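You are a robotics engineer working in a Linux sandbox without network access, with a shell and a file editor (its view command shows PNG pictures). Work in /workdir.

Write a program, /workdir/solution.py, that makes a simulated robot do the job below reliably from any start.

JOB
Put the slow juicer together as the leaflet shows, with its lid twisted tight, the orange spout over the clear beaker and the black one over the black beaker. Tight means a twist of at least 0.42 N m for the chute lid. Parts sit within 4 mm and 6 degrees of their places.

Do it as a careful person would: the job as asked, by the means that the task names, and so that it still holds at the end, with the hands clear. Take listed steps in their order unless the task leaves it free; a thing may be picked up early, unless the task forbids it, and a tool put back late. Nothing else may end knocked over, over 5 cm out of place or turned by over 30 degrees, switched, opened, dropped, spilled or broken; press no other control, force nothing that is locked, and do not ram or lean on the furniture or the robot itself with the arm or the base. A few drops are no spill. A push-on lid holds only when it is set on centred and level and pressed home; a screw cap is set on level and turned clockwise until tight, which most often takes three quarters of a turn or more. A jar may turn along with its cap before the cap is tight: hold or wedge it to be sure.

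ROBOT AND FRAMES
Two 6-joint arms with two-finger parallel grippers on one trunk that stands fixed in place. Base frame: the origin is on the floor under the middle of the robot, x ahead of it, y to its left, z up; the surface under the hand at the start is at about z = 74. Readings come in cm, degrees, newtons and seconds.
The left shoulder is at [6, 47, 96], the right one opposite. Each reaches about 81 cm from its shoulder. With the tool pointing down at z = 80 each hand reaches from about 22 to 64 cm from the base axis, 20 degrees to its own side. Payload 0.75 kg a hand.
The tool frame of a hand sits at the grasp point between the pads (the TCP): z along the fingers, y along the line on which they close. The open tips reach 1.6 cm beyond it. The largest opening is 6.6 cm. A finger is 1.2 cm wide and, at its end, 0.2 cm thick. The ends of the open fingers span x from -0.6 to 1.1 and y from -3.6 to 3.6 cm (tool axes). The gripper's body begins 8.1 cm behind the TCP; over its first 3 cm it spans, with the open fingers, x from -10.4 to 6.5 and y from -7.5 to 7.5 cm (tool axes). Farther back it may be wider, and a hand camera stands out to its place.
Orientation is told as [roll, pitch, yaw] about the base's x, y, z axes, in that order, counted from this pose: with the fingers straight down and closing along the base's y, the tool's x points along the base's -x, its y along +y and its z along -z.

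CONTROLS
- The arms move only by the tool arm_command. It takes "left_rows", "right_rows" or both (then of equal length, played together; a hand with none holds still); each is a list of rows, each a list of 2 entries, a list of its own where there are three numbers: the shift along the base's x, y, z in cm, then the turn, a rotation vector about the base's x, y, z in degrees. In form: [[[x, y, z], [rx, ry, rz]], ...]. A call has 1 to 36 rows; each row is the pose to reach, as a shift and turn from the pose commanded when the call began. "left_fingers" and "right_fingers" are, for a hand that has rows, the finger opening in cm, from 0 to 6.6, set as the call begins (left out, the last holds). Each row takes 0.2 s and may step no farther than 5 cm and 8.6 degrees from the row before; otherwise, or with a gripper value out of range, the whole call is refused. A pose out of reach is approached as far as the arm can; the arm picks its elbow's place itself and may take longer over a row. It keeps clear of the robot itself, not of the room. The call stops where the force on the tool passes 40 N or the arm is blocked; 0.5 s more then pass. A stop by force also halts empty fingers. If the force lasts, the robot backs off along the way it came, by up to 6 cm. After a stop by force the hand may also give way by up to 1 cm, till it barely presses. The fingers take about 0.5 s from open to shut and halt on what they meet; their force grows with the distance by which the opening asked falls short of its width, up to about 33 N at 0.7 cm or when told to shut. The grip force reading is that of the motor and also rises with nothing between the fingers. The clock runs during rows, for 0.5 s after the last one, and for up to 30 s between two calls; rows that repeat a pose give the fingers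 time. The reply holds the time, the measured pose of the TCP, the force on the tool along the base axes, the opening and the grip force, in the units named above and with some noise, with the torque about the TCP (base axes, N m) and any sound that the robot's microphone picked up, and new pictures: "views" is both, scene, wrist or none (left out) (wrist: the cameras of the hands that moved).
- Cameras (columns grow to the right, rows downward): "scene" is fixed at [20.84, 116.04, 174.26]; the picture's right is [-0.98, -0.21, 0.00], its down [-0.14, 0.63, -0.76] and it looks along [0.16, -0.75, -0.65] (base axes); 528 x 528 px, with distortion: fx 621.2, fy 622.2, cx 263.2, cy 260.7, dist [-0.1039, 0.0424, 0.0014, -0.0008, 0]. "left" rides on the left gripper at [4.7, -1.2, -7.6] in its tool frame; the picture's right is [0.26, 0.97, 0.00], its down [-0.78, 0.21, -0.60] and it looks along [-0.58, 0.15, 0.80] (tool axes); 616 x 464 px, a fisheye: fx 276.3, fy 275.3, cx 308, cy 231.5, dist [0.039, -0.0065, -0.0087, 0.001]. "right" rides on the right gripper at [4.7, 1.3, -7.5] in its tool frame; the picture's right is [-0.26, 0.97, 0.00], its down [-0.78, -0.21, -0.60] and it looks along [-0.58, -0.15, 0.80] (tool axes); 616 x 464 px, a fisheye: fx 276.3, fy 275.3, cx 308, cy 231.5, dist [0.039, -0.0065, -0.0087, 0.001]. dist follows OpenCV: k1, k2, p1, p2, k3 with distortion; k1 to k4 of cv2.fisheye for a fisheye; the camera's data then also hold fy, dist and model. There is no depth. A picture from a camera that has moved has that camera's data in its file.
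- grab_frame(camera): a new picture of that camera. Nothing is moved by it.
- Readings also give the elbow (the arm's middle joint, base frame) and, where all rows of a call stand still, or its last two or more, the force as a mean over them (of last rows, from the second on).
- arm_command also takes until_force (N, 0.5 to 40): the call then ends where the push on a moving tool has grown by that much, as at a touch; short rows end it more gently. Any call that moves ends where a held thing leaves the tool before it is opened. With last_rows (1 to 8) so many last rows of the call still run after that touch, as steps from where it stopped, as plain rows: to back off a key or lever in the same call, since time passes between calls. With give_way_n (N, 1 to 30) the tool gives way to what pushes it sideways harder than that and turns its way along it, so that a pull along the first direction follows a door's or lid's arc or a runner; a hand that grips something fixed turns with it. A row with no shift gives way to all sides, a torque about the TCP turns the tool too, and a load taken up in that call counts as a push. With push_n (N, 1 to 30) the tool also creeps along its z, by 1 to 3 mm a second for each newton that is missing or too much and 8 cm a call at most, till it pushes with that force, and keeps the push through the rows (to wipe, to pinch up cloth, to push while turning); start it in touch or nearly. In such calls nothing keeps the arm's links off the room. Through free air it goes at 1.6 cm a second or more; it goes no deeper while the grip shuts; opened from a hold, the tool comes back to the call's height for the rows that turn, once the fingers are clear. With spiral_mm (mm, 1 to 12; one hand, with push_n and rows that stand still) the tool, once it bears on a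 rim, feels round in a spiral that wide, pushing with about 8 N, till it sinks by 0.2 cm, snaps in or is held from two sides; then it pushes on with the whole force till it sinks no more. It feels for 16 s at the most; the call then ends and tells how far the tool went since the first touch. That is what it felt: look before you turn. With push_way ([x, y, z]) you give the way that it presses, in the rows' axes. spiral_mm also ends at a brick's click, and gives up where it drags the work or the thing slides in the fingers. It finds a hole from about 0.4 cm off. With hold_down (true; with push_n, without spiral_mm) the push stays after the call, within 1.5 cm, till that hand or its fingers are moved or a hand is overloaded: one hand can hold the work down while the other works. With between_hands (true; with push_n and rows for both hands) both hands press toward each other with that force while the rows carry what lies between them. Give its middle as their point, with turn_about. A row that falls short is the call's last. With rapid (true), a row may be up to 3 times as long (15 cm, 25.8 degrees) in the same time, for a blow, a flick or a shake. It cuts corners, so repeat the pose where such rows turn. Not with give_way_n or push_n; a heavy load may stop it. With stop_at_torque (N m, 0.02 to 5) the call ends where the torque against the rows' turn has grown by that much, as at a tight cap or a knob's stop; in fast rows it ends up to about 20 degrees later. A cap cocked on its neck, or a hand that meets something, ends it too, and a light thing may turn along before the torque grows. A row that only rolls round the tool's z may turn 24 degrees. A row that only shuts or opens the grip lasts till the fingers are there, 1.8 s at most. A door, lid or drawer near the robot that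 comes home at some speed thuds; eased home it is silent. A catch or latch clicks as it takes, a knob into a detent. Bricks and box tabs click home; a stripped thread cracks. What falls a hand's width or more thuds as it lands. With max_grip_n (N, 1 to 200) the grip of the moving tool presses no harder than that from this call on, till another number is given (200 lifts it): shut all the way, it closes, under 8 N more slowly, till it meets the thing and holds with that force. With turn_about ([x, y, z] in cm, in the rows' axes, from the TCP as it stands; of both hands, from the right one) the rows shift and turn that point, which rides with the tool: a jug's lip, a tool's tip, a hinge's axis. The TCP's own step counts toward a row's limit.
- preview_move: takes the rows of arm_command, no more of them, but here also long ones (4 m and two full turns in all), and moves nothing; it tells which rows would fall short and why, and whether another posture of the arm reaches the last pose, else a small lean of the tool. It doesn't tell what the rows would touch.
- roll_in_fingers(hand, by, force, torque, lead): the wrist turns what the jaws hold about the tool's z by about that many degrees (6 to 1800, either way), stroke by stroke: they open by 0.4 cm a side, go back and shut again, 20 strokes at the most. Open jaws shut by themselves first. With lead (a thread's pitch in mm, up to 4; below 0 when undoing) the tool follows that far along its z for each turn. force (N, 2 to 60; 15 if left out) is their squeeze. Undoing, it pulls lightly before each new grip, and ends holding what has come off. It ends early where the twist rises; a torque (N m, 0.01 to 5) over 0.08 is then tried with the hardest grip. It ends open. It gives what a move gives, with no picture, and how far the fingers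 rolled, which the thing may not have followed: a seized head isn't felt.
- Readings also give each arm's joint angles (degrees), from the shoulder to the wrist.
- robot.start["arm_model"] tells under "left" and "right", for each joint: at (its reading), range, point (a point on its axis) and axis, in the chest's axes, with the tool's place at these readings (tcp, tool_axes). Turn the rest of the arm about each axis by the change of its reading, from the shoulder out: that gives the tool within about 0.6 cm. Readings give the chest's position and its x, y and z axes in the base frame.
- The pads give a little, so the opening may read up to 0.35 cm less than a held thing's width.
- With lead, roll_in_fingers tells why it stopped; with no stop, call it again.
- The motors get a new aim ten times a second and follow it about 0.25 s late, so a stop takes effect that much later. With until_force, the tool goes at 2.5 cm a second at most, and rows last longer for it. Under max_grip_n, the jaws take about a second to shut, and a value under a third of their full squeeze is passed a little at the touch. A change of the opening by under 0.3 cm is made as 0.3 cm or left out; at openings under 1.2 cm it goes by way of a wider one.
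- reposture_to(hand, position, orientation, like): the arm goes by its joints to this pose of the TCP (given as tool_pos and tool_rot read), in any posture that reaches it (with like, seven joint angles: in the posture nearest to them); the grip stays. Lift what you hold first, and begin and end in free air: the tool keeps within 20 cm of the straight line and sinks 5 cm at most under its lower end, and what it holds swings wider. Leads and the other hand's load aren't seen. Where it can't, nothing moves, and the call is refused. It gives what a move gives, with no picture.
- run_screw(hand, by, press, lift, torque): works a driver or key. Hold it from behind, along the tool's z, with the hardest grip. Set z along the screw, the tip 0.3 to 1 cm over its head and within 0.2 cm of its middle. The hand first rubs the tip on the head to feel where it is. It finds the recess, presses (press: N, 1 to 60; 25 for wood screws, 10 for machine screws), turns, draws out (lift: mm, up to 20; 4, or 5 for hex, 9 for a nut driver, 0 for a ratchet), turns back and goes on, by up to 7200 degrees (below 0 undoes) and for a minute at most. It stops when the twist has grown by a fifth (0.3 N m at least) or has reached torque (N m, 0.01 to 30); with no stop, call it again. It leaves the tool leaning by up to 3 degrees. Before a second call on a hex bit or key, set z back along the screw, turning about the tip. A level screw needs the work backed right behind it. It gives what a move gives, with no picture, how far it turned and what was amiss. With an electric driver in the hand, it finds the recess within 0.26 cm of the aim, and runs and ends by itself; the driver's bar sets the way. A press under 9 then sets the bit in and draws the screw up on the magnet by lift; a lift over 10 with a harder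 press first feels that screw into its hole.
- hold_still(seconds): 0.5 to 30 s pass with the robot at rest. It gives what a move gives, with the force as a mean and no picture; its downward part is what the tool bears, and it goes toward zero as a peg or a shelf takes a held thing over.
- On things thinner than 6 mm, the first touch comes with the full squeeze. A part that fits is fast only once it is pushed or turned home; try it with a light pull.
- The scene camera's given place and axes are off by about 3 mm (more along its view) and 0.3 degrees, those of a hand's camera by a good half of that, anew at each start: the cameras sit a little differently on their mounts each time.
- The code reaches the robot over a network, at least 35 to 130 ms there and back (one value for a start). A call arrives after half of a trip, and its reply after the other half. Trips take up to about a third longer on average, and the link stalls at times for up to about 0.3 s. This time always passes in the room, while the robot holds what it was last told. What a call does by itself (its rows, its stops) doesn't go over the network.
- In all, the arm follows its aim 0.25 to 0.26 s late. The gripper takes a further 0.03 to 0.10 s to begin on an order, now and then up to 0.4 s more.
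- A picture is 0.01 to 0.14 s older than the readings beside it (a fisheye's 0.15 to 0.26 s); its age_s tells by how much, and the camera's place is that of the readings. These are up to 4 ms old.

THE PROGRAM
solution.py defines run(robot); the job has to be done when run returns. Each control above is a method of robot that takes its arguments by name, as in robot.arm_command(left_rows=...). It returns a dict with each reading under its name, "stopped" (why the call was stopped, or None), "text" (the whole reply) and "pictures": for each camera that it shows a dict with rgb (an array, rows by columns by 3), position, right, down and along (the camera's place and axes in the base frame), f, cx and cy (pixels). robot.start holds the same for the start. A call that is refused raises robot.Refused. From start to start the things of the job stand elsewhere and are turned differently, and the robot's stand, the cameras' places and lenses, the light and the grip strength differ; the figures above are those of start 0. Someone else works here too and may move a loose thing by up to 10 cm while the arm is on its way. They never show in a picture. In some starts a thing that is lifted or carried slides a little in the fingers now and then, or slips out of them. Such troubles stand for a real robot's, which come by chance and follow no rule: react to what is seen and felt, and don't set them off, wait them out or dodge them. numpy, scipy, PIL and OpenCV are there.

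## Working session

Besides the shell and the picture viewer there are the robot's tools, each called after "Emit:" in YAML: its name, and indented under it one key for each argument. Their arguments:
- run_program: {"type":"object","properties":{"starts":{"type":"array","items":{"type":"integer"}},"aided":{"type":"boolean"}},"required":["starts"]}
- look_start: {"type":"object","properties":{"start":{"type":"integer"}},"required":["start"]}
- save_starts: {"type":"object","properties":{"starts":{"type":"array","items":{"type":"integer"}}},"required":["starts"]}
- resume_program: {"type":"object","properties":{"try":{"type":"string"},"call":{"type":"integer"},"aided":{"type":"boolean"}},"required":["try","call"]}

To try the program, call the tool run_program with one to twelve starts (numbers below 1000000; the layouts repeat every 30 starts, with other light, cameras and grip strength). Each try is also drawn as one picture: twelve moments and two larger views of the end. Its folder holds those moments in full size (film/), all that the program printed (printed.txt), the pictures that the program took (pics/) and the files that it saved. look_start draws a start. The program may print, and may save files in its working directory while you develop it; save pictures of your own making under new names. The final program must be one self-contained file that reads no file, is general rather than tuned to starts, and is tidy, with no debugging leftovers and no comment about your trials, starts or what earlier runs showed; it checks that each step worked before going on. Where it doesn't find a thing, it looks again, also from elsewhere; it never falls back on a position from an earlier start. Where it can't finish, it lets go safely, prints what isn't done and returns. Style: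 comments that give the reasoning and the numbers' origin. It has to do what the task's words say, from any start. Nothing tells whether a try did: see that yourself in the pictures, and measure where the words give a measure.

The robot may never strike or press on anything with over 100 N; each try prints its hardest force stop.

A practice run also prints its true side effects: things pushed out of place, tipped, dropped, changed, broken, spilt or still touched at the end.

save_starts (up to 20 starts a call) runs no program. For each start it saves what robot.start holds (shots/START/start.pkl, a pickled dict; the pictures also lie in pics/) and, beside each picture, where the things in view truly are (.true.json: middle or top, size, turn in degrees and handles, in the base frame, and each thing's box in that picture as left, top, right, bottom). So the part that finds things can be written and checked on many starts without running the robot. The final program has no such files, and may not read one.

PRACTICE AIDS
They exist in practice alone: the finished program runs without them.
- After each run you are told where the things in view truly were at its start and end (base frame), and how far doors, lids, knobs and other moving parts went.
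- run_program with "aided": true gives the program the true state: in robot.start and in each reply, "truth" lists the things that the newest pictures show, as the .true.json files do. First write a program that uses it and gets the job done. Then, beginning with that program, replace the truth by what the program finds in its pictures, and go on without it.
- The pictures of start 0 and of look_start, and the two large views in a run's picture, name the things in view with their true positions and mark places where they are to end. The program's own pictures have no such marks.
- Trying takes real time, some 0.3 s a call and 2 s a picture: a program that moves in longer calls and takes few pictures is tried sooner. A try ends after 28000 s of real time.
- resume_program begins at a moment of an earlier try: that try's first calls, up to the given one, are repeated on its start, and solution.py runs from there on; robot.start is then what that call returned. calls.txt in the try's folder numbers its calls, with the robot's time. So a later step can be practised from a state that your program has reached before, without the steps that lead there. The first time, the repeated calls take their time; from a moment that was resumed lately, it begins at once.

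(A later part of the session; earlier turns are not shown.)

```bash
cd /workdir; ls; ls src; wc -l src/*.py; cat src/h_job.py
```

```text
aimerr.py
allp.py
aug.py
ay.py
build.sh
bund.py
bund2.py
bundle.py
cam.py
data.py
dev.py
dims.py
dl.py
ed.py
ev.py
fin.py
fing.py
fit0.py
fr2.py
fr3.py
fric.py
hid.py
hist.py
hyp.py
kin.py
leaf.py
lf2.py
lib.py
ly.py
mont.py
mv.py
mvs.py
old
one.py
pics
pl.py
pl2.py
raw.py
refit.py
replay.py
rf.py
rf2.py
rp.py
rs.py
rt.py
runs
scale.py
scale2.py
seat.py
seq.py
shots
sl2.py
sl3.py
slip.py
slipm.py
sm.sh
so.py
solution.py
src
start0
surv.py
t1.py
t10.py
t11.py
t12.py
t13.py
t14.py
t15.py
t16.py
t17.py
t18.py
t19.py
t2.py
t20.py
t21.py
t22.py
t23.py
t3.py
t4.py
t5.py
t6.py
t7.py
t8.py
t9.py
truth.py
v
why.py
zoom.py
a_geom.py
b_arm.py
c_shapes.py
cen_hook.txt
d_view.py
dbg.py
dbg_add.txt
drop_exp.txt
drop_hook.txt
e1.py
e2.py
e3.py
e4.py
e5.py
e6.py
e_world.py
explib.py
f_plan.py
g_hand.py
h_job.py
look_hook.txt
peek.txt
stand_hook.txt
   110 src/a_geom.py
   189 src/b_arm.py
   286 src/c_shapes.py
   222 src/d_view.py
   102 src/dbg.py
    39 src/e1.py
    43 src/e2.py
    16 src/e3.py
     4 src/e4.py
     6 src/e5.py
    24 src/e6.py
   391 src/e_world.py
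    68 src/explib.py
   353 src/f_plan.py
   101 src/g_hand.py
   382 src/h_job.py
  2336 total


# ---------------------------------------------------------------- the job

# Lookouts 34 cm over the table, as (x, y towards the hand's own side, azimuth inwards, tilt).
# The camera's clear part of the picture covers some 50 by 20 cm from there.
LOOKOUTS = [(35, 14, 35, 3), (50, 24, 15, 12), (50, 42, 0, 8), (36, 38, 0, 0)]
MORE_LOOKOUTS = [(30, 24, 70, 0), (46, 12, 50, 20), (60, 30, 20, 28), (44, 56, -20, 8)]
# Where a part that catches on a rim is tried next, in cm from where it seems to belong.
TRIES = [(0, 0), (0, 0), (0.22, 0.11), (-0.22, -0.11), (-0.11, 0.22), (0.11, -0.22)]
TIGHT = 0.42  # N m
SEATED = [0.18, 0.18, 0.1, 0.8, 0.8, 4]  # how truly a part lies once it is let go on its seat


class Job:
    def __init__(self, robot):
        arms = [Arm(robot, "left"), Arm(robot, "right")]
        self.world = World(arms)
        self.planner = Planner(self.world)
        self.hands = {arm: Hand(arm, self.world) for arm in arms}
        self.things = self.world.things
        self.base = self.things["base"]
        self.active = self.hands[arms[0]]
        self.left = list(GRIPS)
        for arm in arms:
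            self.world.read(View(robot.start["pictures"][arm.side], arm))

    def hand(self, arm):
        """An arm's hand, with the other one out of its way."""
        if self.active.arm is not arm:
            self.active.park()
            self.active = self.hands[arm]
        return self.active

    def look_out(self, arm, x, y, azimuth, tilt, sought=None):
        hand, out = self.hand(arm), -arm.sign
        hand.travel(pose([x, out * y + 5, TABLE + 34], tool_axes(-out * azimuth, tilt)),
                    fingers=OPEN)
        hand.look(sought)
        return hand.view

    def find(self, thing):
        """Looks from one place after another till a thing shows, the last hand first."""
        arms = sorted(self.hands, key=lambda arm: arm is not self.active.arm)
        for lookouts, arm in itertools.product((LOOKOUTS, MORE_LOOKOUTS), arms):
            for lookout in lookouts:
                if thing.local is None:
                    self.look_out(arm, *lookout, thing)
        if thing.local is None and not (thing is not self.base and self.on_seat(thing)):
            raise Trouble("the %s is nowhere to be seen" % thing.name)

    def on_seat(self, thing):
        """Whether a part that is not on the table has slid into its place."""
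        seat = self.planner.seat(thing)
        hand = self.hand(min(self.hands, key=lambda arm: abs(arm.shoulder[1] - seat[1, 3])))
        for aside in (-25, 25):
            axes = tool_axes(heading(seat[:3, 3] - hand.arm.shoulder) + aside, 25)
            hand.travel(backed(pose(seat[:3, 3] + UP * thing.shape.height, axes), BACK + 5))
            self.world.put(thing, seat, SEATED, self.base)
            if hand.look(thing) and thing.trust > SURE:
                return True
            self.world.forget(thing)
        return False

    def grasp(self, thing, leg):
        """Closes the fingers on a thing, after a look from above and one from close by."""
        hand, grip, world = self.hand(leg.arm), thing.grip, self.world
        above = backed(leg.taking, BACK)
        hand.travel(shifted(above, UP * max(0, TABLE + 12 - above[2, 3])), fingers=OPEN)
        near = np.clip((grip.depth + 0.6) / max(abs(leg.hold[2, 2]), 0.1), 2.5, BACK)
        for distance in (near, 0):
            if thing.holder is None:
                world.shake(thing, [0.25, 0.25, 0, 0, 0, 1.5])
            if not hand.look(thing):
                world.forget(thing)
                raise Trouble("the %s is not where it was" % thing.name)
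            tool = matched(world.frame(thing), leg.hold, leg.taking, 360 if thing.shape.keys else 1)
            moved = step_of(inverse(leg.taking) @ tool)
            if np.linalg.norm(moved[:3]) > 2 or np.linalg.norm(moved[3:]) > 12:
                raise Trouble("the %s has moved" % thing.name)
            hand.straight(backed(tool, distance), pace=2.0 if distance else 1.0,
                          fingers=max(grip.gap, 4.0) if distance else grip.gap)
        hand.settle(tool, 0.15)
        self.close(hand, thing)

    def close(self, hand, thing):
        grip = thing.grip
        hand.fingers(0, max_grip_n=grip.force)
        if grip.force < 8 or hand.arm.width > grip.width + 0.2:
            hand.arm.wait(1.5)  # a gentle grip shuts slowly, and any may begin late
        for _ in range(3):
            if grip.force < 8 and hand.arm.width > grip.width + 0.1:  # its tips rub on the table
                hand.straight(shifted(hand.tool, 0.15 * UP))
                hand.arm.wait(1.5)
        if not grip.least < hand.arm.width < grip.width + 0.4:
            raise Trouble("the fingers have not closed well on the %s" % thing.name)

    def take(self, thing, leg):
        self.grasp(thing, leg)
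        hand, lift = self.active, 3.0
        if thing.holder is self.base:
            lift = max(GRIPS[thing.name].entry + 1.5 - self.offset(thing)[2, 3], 1.5)
        self.world.put(thing, self.world.frame(thing), [0.25, 0.25, 0.2, 3, 3, 4], leg.arm)
        hand.straight(shifted(hand.tool, lift * UP))

    def offset(self, thing):
        """A thing's pose in the frame of its seat."""
        return inverse(self.planner.seat(thing)) @ self.world.frame(thing)

    def seated(self, thing):
        """The other parts are centred by what they sit on; a beaker only by the hand, and it
        is allowed the 4 mm of the job less the 1 mm that the pictures may be off."""
        off, middle = self.offset(thing), thing.shape.middle
        shift, drop = apply(off, middle) - middle, GRIPS[thing.name].drop
        if drop:  # it has fallen into the chamber or not; the lid will show if it stands proud
            return shift[2] < drop - 0.3 and np.hypot(*shift[:2]) < 0.9
        return (np.hypot(*shift[:2]) < (0.28 if "beaker" in thing.name else 0.55)
                and abs(shift[2]) < 0.4 and lean(off) < min(5.5, 17 / thing.shape.radius)
                and not (thing.shape.keys and abs(heading(off[:, 0])) > 6))

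    def aim(self, leg, height, aside=(0, 0), spin=0):
        """The tool's pose with the held thing so high over where it is to go."""
        thing = self.active.held
        goal = shifted(self.planner.seat(thing) if leg.spot is None else leg.spot, (*aside, height))
        hold = inverse(self.active.in_hand())
        tool = matched(goal, hold, leg.setting, thing.grip.turn)
        return tool @ inverse(hold) @ pose(axes=about_z(spin)) @ hold

    def watch(self, leg):
        """Looks at the held thing. Each aim allows for a small slide; a large one needs a new
        plan. If it no longer shows at all, it is set down, to be found and taken afresh."""
        hand, thing = self.active, self.active.held
        if not hand.look():
            hand.straight(shifted(hand.tool, 3 * UP))
            if not hand.look():
                self.put_away()
                raise Trouble("the %s does not show in the hand" % thing.name)
        if lean(leg.hold @ hand.in_hand()) > 15:
            raise Trouble("the %s has swung in the fingers" % thing.name)

    def height(self, leg):
        """How high the held thing's underside is over where it is to go."""
        hand = self.active
        return -hand.miss(self.aim(leg, 0), hand.in_hand()[:3, 3])[2]

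    def lower(self, leg, lowest, aside):
        """Lowers the held thing in short steps, each aimed afresh, till it is that low or
        bears on something. The arm then stays behind, with about 4 N to the cm; friction
        alone also holds it back at times, but shows as less than 4 N."""
        hand, height = self.active, self.height(leg)
        foot = hand.in_hand()[:3, 3]
        while height > lowest:
            height = max(height - 0.55, lowest)
            tool = self.aim(leg, height, aside)
            hand.step(tool, foot, touching=True)
            if -hand.miss(tool, foot)[2] > (0.7 if hand.arm.force[2] > 4 else 1.3):
                break

    def wind_in(self, leg, aside):
        """The auger's socket is six-sided and takes the shaft within some 12 degrees. Resting
        on the shaft, the auger is turned to and fro, ever wider, till it has sunk."""
        hand = self.active
        for spin in np.r_[4:16:4, 16:-16:-4, -16:32:4, 32:-33:-4]:
            height = self.height(leg)
            if not 0.5 < height < 3.5:
                break
            hand.play([hand.posture(self.aim(leg, height, aside, spin))], press=4)

    def centre(self, thing):
        """The socket leaves the auger 18 degrees of play either way, and its rounded flight
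        shows its turn no better. So it is held lightly and turned by 40 degrees, within which
        it meets the shaft and the fingers slip on it, and then back by 18."""
        hand, place = self.active, self.world.frame(thing)
        start, space = hand.tool, self.planner.space(hand.arm, thing, thing.grip, True)
        way = min((1, -1), key=lambda way: space.cost([swung(start, place, way * 28)]))
        hand.fingers(0, max_grip_n=12)
        for angles in (range(-4, -13, -4), range(-8, 29, 4), range(25, 9, -3)):
            hand.play([hand.posture(swung(start, place, way * angle)) for angle in angles])

    def insert(self, leg, entry, drop):
        """Brings the held thing down; where it catches, looks again and tries a little aside."""
        hand, thing = self.active, self.active.held
        height, lowest = entry + 0.5, drop - 0.25 if drop else -0.9
        down = drop + thing.grip.slack
        for aside in TRIES:
            tool = self.aim(leg, height, aside)
            hand.straight(tool)
            hand.settle(tool, 0.1, hand.in_hand()[:3, 3])
            self.lower(leg, lowest, aside)
            if thing.shape.bead and leg.spot is None:
                self.wind_in(leg, aside)
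            self.world.jolt()
            if self.height(leg) > down:
                self.watch(leg)
            if self.height(leg) < down:
                return
            height = self.height(leg) + 0.9
        raise Trouble("the %s does not go down" % thing.name)

    def set_down(self, thing, leg):
        hand, grip, world = self.active, thing.grip, self.world
        entry, drop = (grip.entry, grip.drop) if leg.spot is None else (0.3, 0)
        self.watch(leg)
        over = self.aim(leg, entry + 3)
        hand.travel(hand.vantage(over, self.things[grip.on]) if leg.spot is None else over)
        self.watch(leg)
        hand.travel(self.aim(leg, entry + 1.5))
        self.watch(leg)
        self.insert(leg, entry, drop)
        if thing.shape.bead and leg.spot is None:
            self.centre(thing)
        place = self.aim(leg, 0) @ hand.in_hand()
        place = place @ pose(axes=about_z(heading((inverse(place) @ world.frame(thing))[:, 0])))
        hand.fingers(grip.gap, max_grip_n=200)
        if leg.spot is None:
            world.put(thing, place, SEATED, self.base)
        else:
            world.put(thing, place, rest(place) + [0.3, 0.3, 0, 0, 0, 4])
        self.withdraw(thing)

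    def withdraw(self, thing):
        """Draws the fingers back, and looks at the thing that they have let go."""
        hand = self.active
        hand.straight(backed(hand.tool, 3), pace=0.8)
        hand.straight(backed(hand.tool, BACK - 3), fingers=OPEN)
        for _ in range(3):
            if hand.look(thing):
                return
            if thing.local is not None:
                hand.travel(hand.vantage(shifted(hand.tool, 4 * UP), thing))
        self.world.forget(thing)
        raise Trouble("the %s does not show where it was put" % thing.name)

    def put_away(self):
        """Sets the held thing down by feel: on a free place, or else right where it is."""
        hand, thing = self.active, self.active.held
        try:
            leg = self.planner.way_out(thing)
            hand.travel(self.aim(leg, 4))
            self.lower(leg, -2, (0, 0))
        except Trouble:
            fall = self.world.frame(thing)[2, 3] - TABLE + 1
            hand.arm.follow(hand.line(shifted(hand.tool, -fall * UP), 0.8), until_force=10)
        self.let_go()

    def let_go(self):
        """Opens the fingers and draws them back, as the thing may still stand between them."""
        hand = self.active
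        if hand.held:
            self.world.forget(hand.held)
        hand.fingers(min(hand.arm.width + 1.7, OPEN), max_grip_n=200)
        with contextlib.suppress(Trouble):
            hand.straight(backed(hand.tool, 3), pace=0.8)

    def recover(self):
        """Frees the hand after a mishap; it keeps what it still holds."""
        hand = self.active
        hand.arm.wait(1.0)  # emptied fingers take that to shut
        if not hand.held or hand.arm.width < hand.held.grip.least:
            self.let_go()
        for _ in range(6):
            if hand.space().clearance(hand.arm.q) > 1.0:
                break
            way = UP if hand.held else -hand.tool[:3, 2]
            with contextlib.suppress(Trouble):
                hand.straight(shifted(hand.tool, 2 * way))

    def fit(self, thing):
        """Brings a part to its seat, in as many carries as that takes."""
        for _ in range(10):
            try:
                if thing.local is None:
                    self.find(thing)
                if thing.holder is self.base and self.seated(thing):
                    return self.settle(thing)
                leg = self.planner.next_leg(thing)
                if leg is None:
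                    if thing.holder is None:  # something else may have been taken for it
                        self.world.forget(thing)
                    raise Trouble("no hand can bring the %s to its place" % thing.name)
                if thing.holder is not leg.arm:
                    self.take(thing, leg)
                self.set_down(thing, leg)
            except Trouble as trouble:
                print("Trying again:", trouble)
                self.recover()
        raise Trouble("the %s is not in its place" % thing.name)

    def settle(self, thing, sunk=0):
        """A seated part stands level at a known height, which helps the later pictures."""
        off = self.offset(thing)
        place = pose([*apply(off, thing.shape.middle)[:2], -sunk], about_z(heading(off[:, 0])))
        self.world.put(thing, self.planner.seat(thing) @ place, [0.12, 0.12, 0.06, 0.4, 0.4, 2],
                       self.base)

    def fasten(self):
        """Gets the lid tight; after a mishap it is first put right again, if need be."""
        lid = self.things["lid"]
        for _ in range(3):
            try:
                return self.tighten()
            except Trouble as trouble:
                print("Trying again:", trouble)
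                self.recover()
                self.fit(lid)
        raise Trouble("the lid does not get tight")

    def tighten(self):
        """Screws the lid down in strokes. The chamber's spout comes up against the base's rim,
        which keeps it from turning along, and a press keeps it from riding up there.

        The wrist's friction adds some 0.14 N m to the reading, give or take 0.15. The twist
        grows by 0.02 N m a degree, so the lid is turned on for 14 degrees after it first reads
        tight, unless it reads 0.3 more, as it does at the thread's end."""
        lid = self.things["lid"]
        leg, arc = self.planner.stroke(lid)
        self.grasp(lid, leg)
        hand, peak, beyond, total = self.active, 0, 0, 0

        def turned(angle, up=0):
            return hand.posture(shifted(swung(start, self.world.frame(lid), angle), up * UP))

        def done():
            return beyond >= 14 or peak > TIGHT + 0.3 or total > 240

        while True:
            start, angle = hand.tool, 0
            while angle < arc and not done():
                step = 6 if peak < 0.12 else 3 if peak < TIGHT else 2
                angle, total = angle + step, total + step
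                hand.play([turned(-angle)], press=min(8 + 30 * peak, 24))
                twist = hand.arm.torque[2] - 0.14
                beyond += step * (peak > TIGHT and twist > TIGHT - 0.1)
                peak = max(peak, twist)
            if done():
                break
            hand.fingers(OPEN)
            hand.play([turned(a, 0.5) for a in np.r_[-angle:0:5.0, 0]])
            hand.look(lid)
            tool = matched(self.world.frame(lid), leg.hold, leg.taking, 1)
            hand.straight(tool)
            hand.settle(tool, 0.2)
            self.close(hand, lid)
        start = hand.tool
        hand.play([hand.arm.q, turned(1.5)])  # the strain goes out before the fingers open
        hand.fingers(OPEN)
        self.world.jolt()
        self.withdraw(lid)
        if peak < TIGHT:
            raise Trouble("the lid turns freely")
        self.settle(lid, 0.3)

    def assemble(self):
        views = [self.look_out(arm, *lookout) for arm in self.hands for lookout in LOOKOUTS]
        self.find(self.base)
        self.world.place_leaflet(views)
        for name in GRIPS:
            self.fit(self.things[name])
            if name == "lid":
                self.fasten()
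            self.left.remove(name)

    def leave(self):
        """Sets down what the hand may still hold, and takes the hand away."""
        for _ in range(4):
            try:
                if self.active.held:
                    self.put_away()
                return self.active.park()
            except Trouble as trouble:
                print("Trying again:", trouble)
                self.recover()


def run(robot):
    job = Job(robot)
    try:
        job.assemble()
    except Trouble as trouble:
        print("Stopped: %s. Not done: %s." % (trouble, ", ".join(job.left)))
        job.recover()
    job.leave()
```

```bash
cd /workdir; cat src/f_plan.py
```

```text
# ---------------------------------------------------------------- grips and free space

class Grip:
    """How a part is held, and where it belongs on the base.

    depth: how far under its top the fingers reach
    width: its thickness there; gap: the opening with which the fingers come and go
    tilts: the angles between the fingers and its axis from which the planner chooses
    seat: its place in the base's frame; on: the part that centres it
    wall: the radius of the wall that they pinch; without it they take it across
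    entry: how far over its seat it first meets the things around it
    drop: how far over its seat it is let go, where the fingers can't follow it down
    turn: the least turn after which it fits its seat again
    slack: up to this height it counts as down; caught on something, it would stand higher
    """

    def __init__(self, depth, width, gap, tilts, seat=(0, 0, 0), entry=0,
                 on="base", wall=0, drop=0, turn=1, slack=0.5, force=200):
        self.seat, self.depth, self.width, self.gap = pose(seat), depth, width, gap
        self.tilts, self.entry, self.on, self.wall = tilts, entry, on, wall
        self.drop, self.turn, self.slack, self.force = drop, turn, slack, force
        self.least = max(0.12, width - 0.6)  # the pads give; a smaller opening has lost it

    def holds(self, shape):
        """The tool's poses on the part, for a hand that comes along the part's x."""
        for tilt in self.tilts:
            # The part of a finger below the top is centred on the line of touch. Its end
            # is 0.9 cm wide, and its lower edge rises 11 degrees less than the tool's axis.
            depth = self.depth if self.wall else 0.7 * self.depth
            behind = min(depth * np.tan(np.radians(tilt + 11)), 9 if self.wall else 2.8)
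            ahead = 0.9 * np.cos(np.radians(tilt))
            sag = ((behind + ahead) / 2) ** 2 / (2 * self.wall) if self.wall else 0
            axes = tool_axes(0, tilt)
            for side in (-1, 1) if self.wall else (0,):
                corner = [(behind - ahead) / 2, side * (self.wall - sag / 2),
                          shape.height - self.depth]
                yield pose(corner - axes @ [0.8, 0, 1.65], axes)


class ConeGrip(Grip):
    """The funnel's wall slopes at 45 degrees, so the fingers close across it at that angle."""

    def holds(self, shape):
        for tilt, roll in itertools.product(self.tilts, (-90, 90)):
            axes = tool_axes(0, tilt) @ about_z(roll)
            rim = np.array([-self.wall, 0, shape.height - 0.1])
            yield pose(rim + axes @ [-0.25, 0, self.depth - 1.65], axes)


class BodyGrip(Grip):
    """Across a lying part, with the pads' middle on its axis. The wrist can't roll all round,
    so from 90 degrees on the hand is the other way up."""

    def holds(self, shape):
        for tilt in self.tilts:
            axes = tool_axes(0, tilt) @ about_z(180 * (tilt >= 90))
            yield pose(UP * (shape.height - self.depth) - axes @ [0.35, 0, 0.6], axes)


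class FootGrip(Grip):
    """On a part that stands on its head."""

    def holds(self, shape):
        return [pose(UP * shape.height, about_y(180)) @ hold for hold in super().holds(shape)]


STEEP = (10, 20, 30, 38, 45, 51, 56)
SIDEWAYS = (50, 58, 64, 69, 90, 110)
# In the leaflet's order. Heights: the tray's seats at 1.0, the chamber's floor 0.3 over the
# deck and its rim 7.5, the lid's chute 5.7 over that rim.
GRIPS = {
    "pulp beaker": Grip(2.5, 5.8, OPEN, STEEP[1:], (-SEAT, 0, 1.2), entry=0.6, slack=0.3),
    "juice beaker": Grip(2.5, 5.8, OPEN, STEEP[1:], (SEAT, 0, 1.2), entry=0.6, slack=0.3),
    "seal": Grip(0.75, 3.0, 4.8, STEEP[:5], UP * DECK, entry=4.0, force=5),
    "chamber": Grip(2.0, 0.3, 2.4, STEEP, UP * DECK, entry=4.0, wall=4.85, turn=360),
    "cage": Grip(0.95, 0.4, 2.0, STEEP, UP * (DECK + 0.4), entry=7.3, on="chamber", wall=4.32,
                 drop=1.9),
    "strainer": Grip(0.95, 0.3, 2.0, STEEP, UP * (DECK + 0.4), entry=7.3, wall=3.83, drop=1.4),
    "auger": Grip(1.3, 1.5, 3.4, STEEP, UP * (DECK + 0.95), entry=6.7, turn=60, slack=0.8),
    "lid": Grip(4.9, 4.8, OPEN, STEEP, UP * (DECK + 7.0), entry=1.2, on="chamber", slack=0.3),
    "funnel": ConeGrip(1.7, 0.3, 2.0, [45], UP * (DECK + 12.0), entry=1.7, on="lid", wall=4.4),
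    "pusher": Grip(1.7, 2.7, 4.4, STEEP, UP * (DECK + 8.75), entry=6.8, on="lid"),
}
# A fallen part is first put right on the table. The strainer, on its head, is pinched between
# the hole in its floor and its outside; lying, it is taken by its rim as usual.
LYING = {"pulp beaker": BodyGrip(2.6, 5.8, OPEN, SIDEWAYS),
         "juice beaker": BodyGrip(2.6, 5.8, OPEN, SIDEWAYS),
         "auger": BodyGrip(4.9, 5.3, OPEN, SIDEWAYS),
         "pusher": BodyGrip(4.2, 3.8, 5.6, SIDEWAYS)}
UPENDED = {"strainer": FootGrip(0.7, 1.7, 3.0, STEEP[2:6], wall=2.6)}
BACK = 7.0  # the hand looks at a part from this far back along the fingers


def backed(tool, distance):
    return shifted(tool, -distance * tool[:3, 2])


def matched(place, hold, planned, turn):
    """The tool's pose at a hold on a part, turned about the part's axis, by a multiple of a
    turn, as near as it goes to a planned pose."""
    spin = wrap(heading((inverse(place) @ planned)[:, 1]) - heading(hold[:, 1]))
    return place @ pose(axes=about_z(turn * round(spin / turn))) @ hold


class Space:
    """What one hand, with what it holds, has to keep clear of. All is told in balls (hand)
    and upright cylinders (things)."""

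    def __init__(self, world, arm, opening, held=None, absent=(), touch=()):
        """held: a shape and its pose in the tool's frame; touch: things that the finger tips
        and the held part may come to; they may then also come close to the table."""
        self.world, self.arm, self.slide = world, arm, 1.5 if held else 0.5
        levels = np.array([1.7, 0, -1.6, -3.3, -4.4, -5.5, -7])
        fingers = np.hstack([finger_sections(opening, side, levels) for side in (-1, 1)])
        near = fingers[:2].reshape(-1, 3)
        if held:
            near = np.r_[near, apply(held[1], held[0].skin)]
        # The gripper's rail, its two cameras and its body, within the given outer measures.
        body = [(x, y, -8.4, 1.4) for x in (-1.3, 1.3) for y in np.linspace(-6.3, 6.3, 7)]
        body += [(5.0, 1.2 * arm.sign, -8.8, 2.0), (-8.0, 0, -11.5, 3.0), (-4.5, 0, -12, 3.0),
                 (0, 0, -13, 4.2), (0, 0, -17, 4.2), (0, 0, -21, 4.2)]
        points = np.r_[near, fingers[2:].reshape(-1, 3)]
        self.balls = np.r_[np.c_[points, np.zeros(len(points))], body]
        self.radii = np.r_[self.balls[:, 3], [4.0] * 4]
        self.near = (np.arange(len(self.radii)) < len(near)) & bool(touch)
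        columns = [(*column, thing in touch) for thing in world.known()
                   if thing.holder not in world.arms and thing not in absent
                   for column in world.columns(thing)]
        self.columns = np.array(columns or [(0, 0, 0, 0, 0)])
        self.spared = self.near[:, None] & (self.columns[:, 4] > 0)
        self.from_leaflet = inverse(world.leaflet)

    def clearance(self, q, lower=0):
        """The least distance at these joint readings; below 0 something would touch."""
        elbow, wrist, axes = self.arm.links(q + self.world.mean[self.world.joints[self.arm]])
        points = np.r_[self.balls[:, :3] @ axes.T + wrist + HAND * axes[:, 2],
                       np.linspace(wrist, elbow, 5)[1:]]
        x, y, z = (points - lower * UP).T
        cx, cy, top, radius, _ = self.columns.T
        things = np.maximum(np.hypot(x[:, None] - cx, y[:, None] - cy) - radius, z[:, None] - top)
        platform = np.maximum(x - 18, z - 85)  # the one that the robot stands on
        # The leaflet with its stand is a wedge, taken larger by the 1.5 cm that it may be off.
        behind, aside, up = apply(self.from_leaflet, points).T
        leaflet = np.max([0.45 * up - 0.89 * (behind + 1.5), up - 27.5, abs(aside) - 22.5], axis=0)
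        apart = np.min([np.where(self.spared, 99, things).min(1), platform, leaflet,
                        np.where(self.near, 15, 1) * (z - TABLE)], axis=0)
        return (apart - self.radii).min()

    def cost(self, tools):
        """How awkward it is to pass through these poses; infinite where it can't be done."""
        postures = [self.world.joints_for(self.arm, tool) for tool in tools]
        room = min(self.arm.room(q) for q in postures)
        if room < 0:
            return np.inf
        clearance = min(self.clearance(q) for q in postures)
        if clearance < 0.3:
            return np.inf
        return (max(0, 3 - room / 5) ** 2 + 2 * max(0, 2.0 - clearance) ** 2
                + (((postures[0][3:] - [0, 65, 0]) / [60, 45, 150]) ** 2).sum())

    def route(self, start, goal):
        """Postures from one to another, a row apart, over whatever is between them. It keeps
        2 cm clear, less near ends that have less, and more above things: a load may slide."""
        def raised(q, up, back):
            tool = self.arm.forward(q)
            way = unit((tool[:3, 3] - self.arm.shoulder) * [1, 1, 0])
            return self.arm.backward(shifted(tool, up * UP - back * way))

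        def spare(q):
            place = self.arm.forward(q)[:3, 3]
            wanted = [clear - 0.2 + 0.5 * np.hypot(*(place - end)[:2]) for end, clear in ends]
            return self.clearance(q, self.slide) - min(2.0, *wanted)

        ends = [(self.arm.forward(q)[:3, 3], self.clearance(q, self.slide)) for q in (start, goal)]
        high = [end[2] for end, _ in ends]
        least = min(0.5, self.clearance(start) - 0.2, self.clearance(goal) - 0.2)
        best = (-np.inf, None)
        for over, back in itertools.product((None, 0, 2, 5, 8, 13, 19, 26), (0, 6, -6, 14)):
            ways = [start, goal]
            if over is not None:
                ways[1:1] = [raised(q, max(high) + over - z, back) for q, z in zip(ways, high)]
            if (over is None and back) or any(self.arm.room(q) < -2 for q in ways[1:-1]):
                continue
            path = self.arm.paced(ways)
            if all(self.clearance(q) >= least for q in path):
                best = max(best, (min(map(spare, path)), path), key=lambda pair: pair[0])
            if best[0] >= 0:
                break
        if best[1] is None:
            raise Trouble("no free way for the %s hand" % self.arm.side)
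        return best[1]


class Leg:
    """One carry: an arm takes a thing with the tool at `hold` on it and sets it down at a
    `spot` on the table or, without one, on its seat; `taking` and `setting` are the tool's
    planned poses."""

    def __init__(self, cost, arm=None, hold=None, taking=None, setting=None, spot=None):
        self.cost, self.arm, self.hold, self.spot = cost, arm, hold, spot
        self.taking, self.setting = taking, setting


def cheapest(best, others):
    """Of pairs of a cost and a leg, the cheapest or the first with nothing awkward about it."""
    while best[0] >= 6 and (other := next(others, None)):
        best = min(best, other, key=lambda pair: pair[0])
    return best


class Planner:
    """Chooses the arm, the hold and the directions from which the hand comes to take a part
    and to set it down; a round part may arrive turned any way."""

    TURNS = [pose(axes=about_z(angle)) for angle in range(0, 360, 10)]

    def __init__(self, world):
        self.world, self.base = world, world.things["base"]

    def seat(self, thing):
        grip = GRIPS[thing.name]
        base, on = self.world.frame(self.base), self.world.things[grip.on]
        off = apply(inverse(base) @ self.world.frame(on), 2 * on.shape.middle)
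        return base @ shifted(grip.seat, off * [1, 1, 0])

    @staticmethod
    def grip(thing, place):
        special = LYING if lies(place) else UPENDED if lean(place) > 90 else GRIPS
        return special.get(thing.name, GRIPS[thing.name])

    def space(self, arm, thing, grip, seated):
        """The room for the fingers about a thing; on the stack they work close to the rest."""
        touch = [thing]
        if seated and "beaker" not in thing.name:
            touch += [t for t in self.world.known() if self.base in (t, t.holder)
                      and "beaker" not in t.name]
        return Space(self.world, arm, grip.gap, absent=[thing], touch=touch)

    def holds(self, thing, grip):
        return [(arm, grip, hold) for arm in self.world.arms for hold in grip.holds(thing.shape)]

    def as_held(self, thing):
        """The one hold of a thing that is in a hand already, and the costs of taking it so."""
        hold = inverse(self.world.frame(thing)) @ self.world.frame(thing.holder)
        costs = np.where(np.arange(len(self.TURNS)), np.inf, 0)
        return [(thing.holder, thing.grip, hold)], costs[None]

    def costs(self, thing, holds, place, seated):
        """The cost of each hold at a place, for each turn of the hand about the part's axis."""
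        grip = holds[0][1]
        lift = UP * (grip.entry - grip.drop + 1.5 if seated else 3.0)
        spaces = {arm: self.space(arm, thing, grip, seated) for arm in self.world.arms}
        costs = np.array([[spaces[arm].cost([tool, backed(tool, BACK), shifted(tool, lift)])
                           for tool in (place @ spin @ hold for spin in self.TURNS)]
                          for arm, _, hold in holds])
        if seated and thing.shape.bead:  # the auger may have to be turned 30 degrees either way
            costs += np.mean([np.roll(np.minimum(costs, 40), k, 1) for k in range(-3, 4)], 0)
        # From a tilt of 30 degrees both the part and its place show best.
        return costs + [[((60 - abs(lean(hold) - 90)) / 25) ** 2] for *_, hold in holds]

    def join(self, thing, holds, place, first, goal, second, spot=None):
        """The best leg from a place to a goal, given the costs at both; it may cost infinity."""
        total = first[:, :, None] + second[:, None, :]
        if thing.shape.keys:
            total = np.where(np.eye(len(self.TURNS)), total, np.inf)
        k, i, j = np.unravel_index(total.argmin(), total.shape)
        arm, _, hold = holds[k]
        return Leg(total[k, i, j], arm, self.TURNS[i] @ hold, place @ self.TURNS[i] @ hold,
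                   goal @ self.TURNS[j] @ hold, spot)

    def free_spots(self, thing):
        """Bare places on the table with room for a thing, the roomiest and handiest first."""
        bare = self.world.bare | (self.world.apart(thing, GRID) < 1)
        room = 0.6 * distance_transform_edt(np.pad(bare, 1))[1:-1, 1:-1]
        for other in self.world.known():
            if other is not thing:
                room = np.minimum(room, self.world.apart(other, GRID))
        far = np.max([np.linalg.norm(GRID - arm.shoulder, axis=2) for arm in self.world.arms], 0)
        spare = room - thing.shape.reach
        worth = np.minimum(spare, 6) - 0.25 * far
        worth[(spare < 1.5) | (GRID[..., 0] < 26)] = -np.inf
        while np.isfinite(worth.max()):
            spot = GRID[np.unravel_index(worth.argmax(), worth.shape)]
            worth[np.linalg.norm(GRID - spot, axis=2) < 6] = -np.inf
            yield pose(spot)

    def stopovers(self, thing, holds, taking):
        """Legs to places on the table; their costs include going on from there to the seat."""
        place, grip = self.world.frame(thing), GRIPS[thing.name]
        fresh, seat = self.holds(thing, grip), shifted(self.seat(thing), UP * grip.drop)
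        last = self.costs(thing, fresh, seat, True)
        for spot in itertools.islice(self.free_spots(thing), 8):
            coming, leaving = (self.costs(thing, h, spot, False) for h in (holds, fresh))
            for k in range(0, len(self.TURNS), 2) if thing.shape.keys else (0,):
                turned = spot @ self.TURNS[k]
                leg = self.join(thing, holds, place, taking, turned, np.roll(coming, -k, 1), turned)
                onward = self.join(thing, fresh, turned, np.roll(leaving, -k, 1), seat, last)
                yield leg.cost + onward.cost, leg

    def layovers(self, thing, holds, taking):
        """Legs that lay a fallen thing down; their costs include taking it up from there."""
        place, shape = self.world.frame(thing), thing.shape
        for spot in itertools.islice(self.free_spots(thing), 3):
            for angle in range(0, 360, 45):
                lying = spot @ shape.resting(about_z(angle) @ about_y(shape.slants[-1]))
                coming = self.costs(thing, holds, lying, False)
                raising = [h for h in self.holds(thing, self.grip(thing, lying)) if lean(h[2]) > 95]
                leg = self.join(thing, holds, place, taking, lying, coming, lying)
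                yield leg.cost + self.costs(thing, raising, lying, False).min(), leg

    def next_leg(self, thing):
        """Straight to its seat if a hand can; else to a place on the table from which one can.
        A fallen thing that no hand can stand up is first laid another way."""
        place, usual = self.world.frame(thing), GRIPS[thing.name]
        if thing.holder in self.world.arms:
            holds, taking = self.as_held(thing)
        else:
            thing.grip = self.grip(thing, place)
            holds = self.holds(thing, thing.grip)
            taking = self.costs(thing, holds, place, thing.holder is self.base)
        best = np.inf, None
        if thing.grip is usual:
            seat = shifted(self.seat(thing), UP * usual.drop)
            leg = self.join(thing, holds, place, taking, seat, self.costs(thing, holds, seat, True))
            best = leg.cost - 10, leg  # a second carry is worth avoiding
        best = cheapest(best, self.stopovers(thing, holds, taking))
        if best[0] == np.inf and thing.fell and thing.shape.slants:
            best = cheapest(best, self.layovers(thing, holds, taking))
        return best[1] if best[0] < np.inf else None

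    def way_out(self, thing):
        """A leg on which the thing in a hand is set down on the table."""
        holds, _ = self.as_held(thing)
        for spot in self.free_spots(thing):
            setting = self.costs(thing, holds, spot, False)
            if setting.min() < 12:
                spot = spot @ self.TURNS[setting.argmin()]
                return Leg(0, thing.holder, setting=spot @ holds[0][2], spot=spot)
        raise Trouble("there is no room for the %s" % thing.name)

    def stroke(self, lid):
        """A leg that turns the seated lid clockwise, as far as goes well, and by how much."""
        place, holds = pose(self.world.frame(lid)[:3, 3]), self.holds(lid, GRIPS[lid.name])
        costs = self.costs(lid, holds, place, True)
        arcs = np.array([np.max([np.roll(costs, k, 1) for k in range(n + 1)], 0) - 1.2 * n
                         for n in range(2, 9)])
        n, k, i = np.unravel_index(arcs.argmin(), arcs.shape)
        if not np.isfinite(arcs[n, k, i]):
            raise Trouble("no hand can turn the lid")
        arm, lid.grip, hold = holds[k]
        return Leg(arcs[n, k, i], arm, hold, place @ self.TURNS[i] @ hold), 10 * (n + 2)
```

```bash
cd /workdir; cat src/g_hand.py; cat src/look_hook.txt; cat src/dbg.py; cat build.sh sm.sh ed.py
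```

```text
# ---------------------------------------------------------------- moving and looking

class Hand:
    """An arm in terms of true poses, as the filter knows them."""

    def __init__(self, arm, world):
        self.arm, self.world = arm, world
        self.view = None  # its camera's last picture

    @property
    def tool(self):
        return self.world.frame(self.arm)

    @property
    def held(self):
        return next((t for t in self.world.known() if t.holder is self.arm), None)

    def in_hand(self):
        return inverse(self.tool) @ self.world.frame(self.held)

    def space(self, **exceptions):
        held = self.held and (self.held.shape, self.in_hand())
        return Space(self.world, self.arm, self.arm.width if held else OPEN, held, **exceptions)

    def posture(self, tool):
        q = self.world.joints_for(self.arm, tool)
        if self.arm.room(q) < -9:
            raise Trouble("the %s hand can't reach there" % self.arm.side)
        return q

    def play(self, path, **options):
        reason = self.arm.follow(path, **options)
        if reason:
            raise Trouble("the %s hand did not get there: %s" % (self.arm.side, reason))

    def travel(self, tool, **options):
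        """Goes to a pose through free space."""
        self.play(self.space().route(self.arm.q, self.posture(tool)), **options)

    def line(self, tool, pace=1.5):
        """Postures along a straight line, so many cm apart, the last step shorter."""
        start = self.tool
        step = step_of(inverse(start) @ tool)
        rows = int(max(np.linalg.norm(step[:3]) / pace, np.linalg.norm(step[3:]) / 4)) + 1
        shares = np.r_[np.arange(1, rows + 1) / (rows + 0.3), 1] if rows > 1 else [1]
        return [self.posture(start @ nudge(share * step)) for share in shares]

    def straight(self, tool, pace=1.5, **options):
        self.play(self.line(tool, pace), **options)

    def miss(self, tool, point):
        """From where a point of the tool is to where it would be at this pose."""
        return apply(tool, point) - apply(self.tool, point)

    def step(self, tool, point, **options):
        self.play([self.arm.short_step(self.posture(tool), point)], lead=0.85, **options)

    def settle(self, tool, within, point=(0, 0, 1)):
        """Friction leaves the hand a mm or three off; small steps take up the rest."""
        for _ in range(5):
            if np.linalg.norm(self.miss(tool, point) * [1, 1, 0.5]) < within:
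                break
            self.step(tool, point, touching=True)

    def fingers(self, opening, **options):
        self.arm.follow([self.arm.q], fingers=opening, **options)

    def look(self, focus=None):
        """Whether a thing, or the one in the hand, was seen. A picture is up to 0.26 s old,
        so the hand first stands still for longer."""
        self.arm.wait(0.5)
        picture = self.arm.robot.grab_frame(camera=self.arm.side)["pictures"][self.arm.side]
        self.view, focus = View(picture, self.arm), focus or self.held
        if self.held:
            self.world.shake(self.held, [0.1, 0.1, 0.1, 1.5, 1.5, 1.5])
        return focus in self.world.read(self.view, focus)

    def sight(self, tool, thing):
        """How well a thing would show from a pose: its edges in sight, the nearer the better."""
        now, self.arm.q = self.arm.q, self.posture(tool)
        place = inverse(self.world.camera(self.arm)) @ self.world.frame(thing)
        others = self.world.in_the_way(self.arm, thing, place)
        self.arm.q = now
        edges = self.view.in_sight(thing.shape, place, others)[0]
        return np.sqrt(len(edges)) / np.linalg.norm(place[:3, 3])

    def vantage(self, tool, thing):
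        """The pose near a given one from which a thing shows best, past what the hand holds."""
        ahead, space = unit(tool[:3, 2] * [1, 1, 0]), self.space()
        shifts = [aside * np.cross(UP, ahead) - back * ahead + up * UP for aside, back, up
                  in itertools.product((-10, -6, -3, 0, 3, 6, 10), (0, 3, 7), (0, 4))]
        worth = [self.sight(shifted(tool, shift), thing) * (1 - 0.025 * np.linalg.norm(shift))
                 if space.cost([shifted(tool, shift)]) < 12 else 0 for shift in shifts]
        return shifted(tool, shifts[np.argmax(worth)]) if max(worth) else tool

    def park(self):
        out = -self.arm.sign
        if np.linalg.norm(self.tool[:3, 3] - [30, out * 50, 108]) > 5:
            self.travel(pose([30, out * 50, 108], tool_axes(0, 0)))

def run(robot):
    out=sys.stdout; sys.stdout=open('log.txt','w',buffering=1)
    q=np.array(robot.start['left_joint angles']+robot.start['right_joint angles'])[JOINTS+[7+j for j in JOINTS]]
    def state(c): 
        L=pickle.load(open('/workdir/runs/%s.pkl'%c[0],'rb')); return L.get('state',L)
    def off(c): st=state(c); return abs(np.r_[st['q']['left'][0],st['q']['right'][0]]-q).max()
    c=min(CASES,key=off); print(c,off(c))
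    try:
        spy=Spy(robot); spy.start=pickle.load(open('/workdir/shots/0/start.pkl','rb')); job=Job(spy); spy.n=int(c[0][-3:]); thaw(job.world,state(c))
        spy.truth=pickle.load(open('/workdir/runs/%s.pkl'%c[0],'rb'))['truth']; job.active=min(job.hands.values(),key=lambda h:abs(h.tool[1,3]))
        for t in job.world.known(): t.grip=GRIPS.get(t.name)
        for n in c[1:]: job.fit(job.things[n])
    except Exception: traceback.print_exc(file=sys.stdout)
    sys.stdout=out; print(''.join(l[:150].rstrip()+'\n' for l in open('log.txt') if l[:2]=='==' or 'SEATED' in l or 'Err' in l or 'Tr' in l))
CASES=[('027_start79/look040','pulp beaker'),('027_start80/state097','seal'),('027_start79/look053','pulp beaker')]


# ================= development hooks
import pickle, traceback
np.set_printoptions(precision=2, suppress=True, linewidth=200, floatmode='fixed')
TN={'juice beaker':'juice beaker','pulp beaker':'pulp beaker','seal':'shaft seal','chamber':'juicing chamber','cage':'wiper cage','strainer':'strainer cone','auger':'auger','funnel':'feed funnel','pusher':'food pusher','lid':'chute lid','base':'slow juicer base'}
class Spy:
    def __init__(s, robot):
        s.r=robot; s.start=robot.start; s.Refused=robot.Refused; s.n=0; s.truth={t['name']:t for t in robot.start.get('truth',[])}; s.now={}; s.t=0
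    def __getattr__(s, name):
        def call(**kw):
            rep=getattr(s.r,name)(**kw); s.n+=1; s.t=rep.get('t',s.t); s.last=rep
            if rep.get('stopped'): print('  [%d] STOPPED'%s.n, rep['stopped'])
            for k in rep:
                if 'reach' in k or 'sound' in k or 'hear' in k: print('  [%d] NOTE'%s.n,k,rep[k])
            if name=='grab_frame':
                s.picture=rep['pictures'][kw['camera']]; s.now={t['name']:t for t in rep.get('truth',[])}; s.truth.update(s.now)
            return rep
        return call
def freeze(world):
    name=lambda h: None if h is None else getattr(h,'side',None) or h.name
    return dict(mean=world.mean.copy(),cover=world.cover.copy(),bare=np.packbits(world.bare),q={a.side:(a.q.copy(),a.width,a.lag.copy(),a.mount,world.last[a]) for a in world.arms},things={n:(name(t.holder),t.local) for n,t in world.things.items()},trust={n:t.trust for n,t in world.things.items()},fell=[n for n,t in world.things.items() if t.fell])
def thaw(world,st):
    arms={a.side:a for a in world.arms}; world.mean=st['mean'].copy(); world.cover=st['cover'].copy(); world.bare=np.unpackbits(st['bare'])[:world.bare.size].reshape(world.bare.shape)>0
    for s,(q,w,lag,mount,last) in st['q'].items(): a=arms[s]; a.q,a.width,a.lag,a.mount=q,w,lag,mount; world.last[a]=last
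    for n,(h,l) in st['things'].items(): world.things[n].holder=arms.get(h) or world.things.get(h); world.things[n].local=l; world.things[n].fell=n in st.get('fell',()); world.things[n].trust=st.get('trust',{}).get(n,.9*(l is not None))
def true_foot(spy,n):
    t=spy.truth.get(TN[n]); return None if t is None else np.array(t['centre'])
FOCUS=[None]
_read=World.read
def read(self,view,focus=None):
    spy=view.arm.robot; st=freeze(self); fits=_read(self,view,focus)
    if isinstance(spy,Spy) and spy.n:
        pickle.dump(dict(state=st,side=view.arm.side,picture=spy.picture,truth=spy.now,asked=focus and focus.name,focus=FOCUS[0]),open('look%03d.pkl'%spy.n,'wb'))
        out='  [%d] t%.0f look %s:'%(spy.n,spy.t,view.arm.side[0])+' '.join('%s%.0f/%.0f'%(t.name[:4],100*f.share,100*f.sharp) for t,f in fits.items() if t.holder is not None or t.name in('base',FOCUS[0]))
        th=self.things.get(FOCUS[0]); b=self.things['base']
        if th is not None and th.local is not None and b.local is not None:
            mid=lambda t:apply(self.frame(t),UP*t.shape.height/2)
            rel=mid(th)-mid(b); out+=' | rel %s lean %.1f'%(rel+UP*6.75,lean(self.frame(th)))
            if TN[th.name] in spy.now and TN['base'] in spy.truth:
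                t=spy.now[TN[th.name]]; out+=' err %s truelean %s'%(rel-(np.array(t['centre'])-true_foot(spy,'base')),t['tilt'])
                if not th.shape.round: out+=' yaw %.1f/%s'%(heading(self.frame(th)[:,0]),t['yaw'])
            if th.holder is view.arm: out+=' w%.2f'%view.arm.width
            if FOCUS[0]=='lid' and 'juicing chamber' in spy.now: c=spy.now['juicing chamber']; out+=' | cham %s y%s t%s est y%.1f lid %s y%s'%(c['centre'],c['yaw'],c['tilt'],heading(self.frame(self.things['chamber'])[:,0]),spy.truth['chute lid']['centre'],spy.truth['chute lid']['yaw'])
        print(out)
    return fits
World.read=read
_next=Planner.next_leg
def next_leg(self,thing):
    leg=_next(self,thing); FOCUS[0]=thing.name
    if leg is None: print('== no leg for',thing.name,self.world.frame(thing)[:3,2:].T); return None
    t0,t1=leg.taking,leg.setting
    print('== [%d] %s: %s tilt %d az %d>%d cost %.1f %s'%(leg.arm.robot.n,thing.name,leg.arm.side,round(180-lean(leg.hold)),heading(t0[:,2]),heading(t1[:,2]),leg.cost,'' if leg.spot is None else '%s lean %.0f'%(leg.spot[:2,3],lean(leg.spot))))
    pickle.dump(dict(freeze(self.world),truth=leg.arm.robot.truth),open('state%03d.pkl'%leg.arm.robot.n,'wb'))
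    return leg
Planner.next_leg=next_leg

MOVES=[]
_follow=Arm.follow
def follow(self,path,fingers=None,lead=1.0,**kw):
    q0,l0,s0=self.q.copy(),self.lag.copy(),self.strain.copy(); r=_follow(self,path,fingers,lead,**kw)
    pickle.dump(dict(n=self.robot.n,side=self.side,q0=q0,lag0=l0,strain0=s0,path=np.array(path),lead=lead,lag1=self.lag.copy(),strain1=self.strain.copy(),q=self.q.copy(),force=self.force,torque=self.torque,width=self.width,grip=self.squeeze,stopped=r,short=False,kw=kw),open('moves.pkl','ab'))
    if kw.get('press'): print('    [%d] press %.0f az %.1f z %.2f F %s T %s w%.2f'%(self.robot.n,kw['press'],heading(self.forward(self.q)[:,2]),self.forward(self.q)[2,3],self.force,self.torque,self.width))
    return r
Arm.follow=follow
def resumed(robot,run,call):
    spy=Spy(robot); now=robot.start; spy.start=pickle.load(open('/workdir/shots/0/start.pkl','rb')); job=Job(spy); spy.n=call
    st=pickle.load(open('/workdir/runs/%s/state%03d.pkl'%(run,call),'rb')); thaw(job.world,st); spy.truth=st.get('truth',{})
    job.active=min(job.hands.values(),key=lambda h:abs(h.tool[1,3]))
    return job

_lower=Job.lower
def lower(self,leg,lowest,aside):
    hand=self.active; log=[]; step=hand.step
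    def spy(tool,foot,**kw): step(tool,foot,**kw); m=hand.miss(tool,foot); log.append('%.1f(%.0f,%.0f,%.0f|%.0f)'%(self.height(leg),*(10*m),hand.arm.force[2]))
    hand.step=spy
    try: _lower(self,leg,lowest,aside)
    finally: del hand.step; print('   [%d] down'%hand.arm.robot.n,aside,' '.join(log),'F',hand.arm.force)
Job.lower=lower
_seated=Job.seated
def seated(self,thing):
    ok=_seated(self,thing); off=self.offset(thing); m=UP*thing.shape.height/2; t=self.active.arm.robot.truth.get(TN[thing.name],{})
    print('   %s %s off %s lean %.1f yaw %.1f | true %s tilt %s yaw %s'%('SEATED' if ok else 'NOT SEATED',thing.name,apply(off,m)-m,lean(off),heading(off[:,0]),t.get('centre'),t.get('tilt'),t.get('yaw'))); return ok
Job.seated=seated
_stroke=Planner.stroke
def stroke(self,lid):
    leg,arc=_stroke(self,lid); print('== [%d] stroke %s tilt %d az %d arc %d cost %.1f'%(leg.arm.robot.n,leg.arm.side,round(180-lean(leg.taking)),heading(leg.taking[:,2]),arc,leg.cost))
    pickle.dump(dict(freeze(self.world),truth=leg.arm.robot.truth),open('state%03d.pkl'%leg.arm.robot.n,'wb')); return leg,arc
Planner.stroke=stroke

_wind=Job.wind_in
def wind_in(self,leg,aside):
    h=self.height(leg); _wind(self,leg,aside); print('   [%d] wind %.1f > %.1f'%(self.active.arm.robot.n,h,self.height(leg)))
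Job.wind_in=wind_in
import sys
_run=run
def run(robot):
    out=sys.stdout; sys.stdout=open('log.txt','w',buffering=1); spy=Spy(robot)
    try: _run(spy)
    except Exception: traceback.print_exc(file=sys.stdout)
    print('END calls %d t %.0f'%(spy.n,spy.t)); sys.stdout=out
    L=open('log.txt').read().split('\n'); print('\n'.join(l[:90] for l in L[-2:]))
#!/bin/bash
# build.sh [extra files]  -> solution.py ; lib.py = without extras
cd /workdir; cat src/[a-z]_*.py > lib.py; cat lib.py "$@" > solution.py
#!/bin/bash
# short summary of runs: sm.sh 016
for d in runs/$1*; do echo "## ${d##*_} $(tail -1 $d/log.txt)"; grep -E "Trying|NOT SEATED|STOP|NOTE|Not done|Error|Traceback|cost .* \[|down \([-0-9]+\.|wind [0-9.]+ > ([1-9]|0.[5-9])" $d/log.txt | grep -v "hand was stopped" | sed 's/; the commanded pose.*//' | cut -c1-${2:-130} | head -${3:-14}; grep press\  $d/log.txt | grep "w4" | tail -7 | sed -E 's/.*T \[ *[-0-9.]+ +[-0-9.]+ +([-0-9.]+)\].*/\1/' | tr '\n' ' '; echo; done
def edit(f,*pairs):
    s=open(f).read()
    for a,b in zip(pairs[::2],pairs[1::2]):
        assert s.count(a)==1,(f,a,s.count(a))
        s=s.replace(a,b)
    open(f,'w').write(s)
def between(f,a,b,new):
    s=open(f).read(); i=s.index(a); j=s.index(b,i) if b else len(s)
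    open(f,'w').write(s[:i]+new+s[j:])
```

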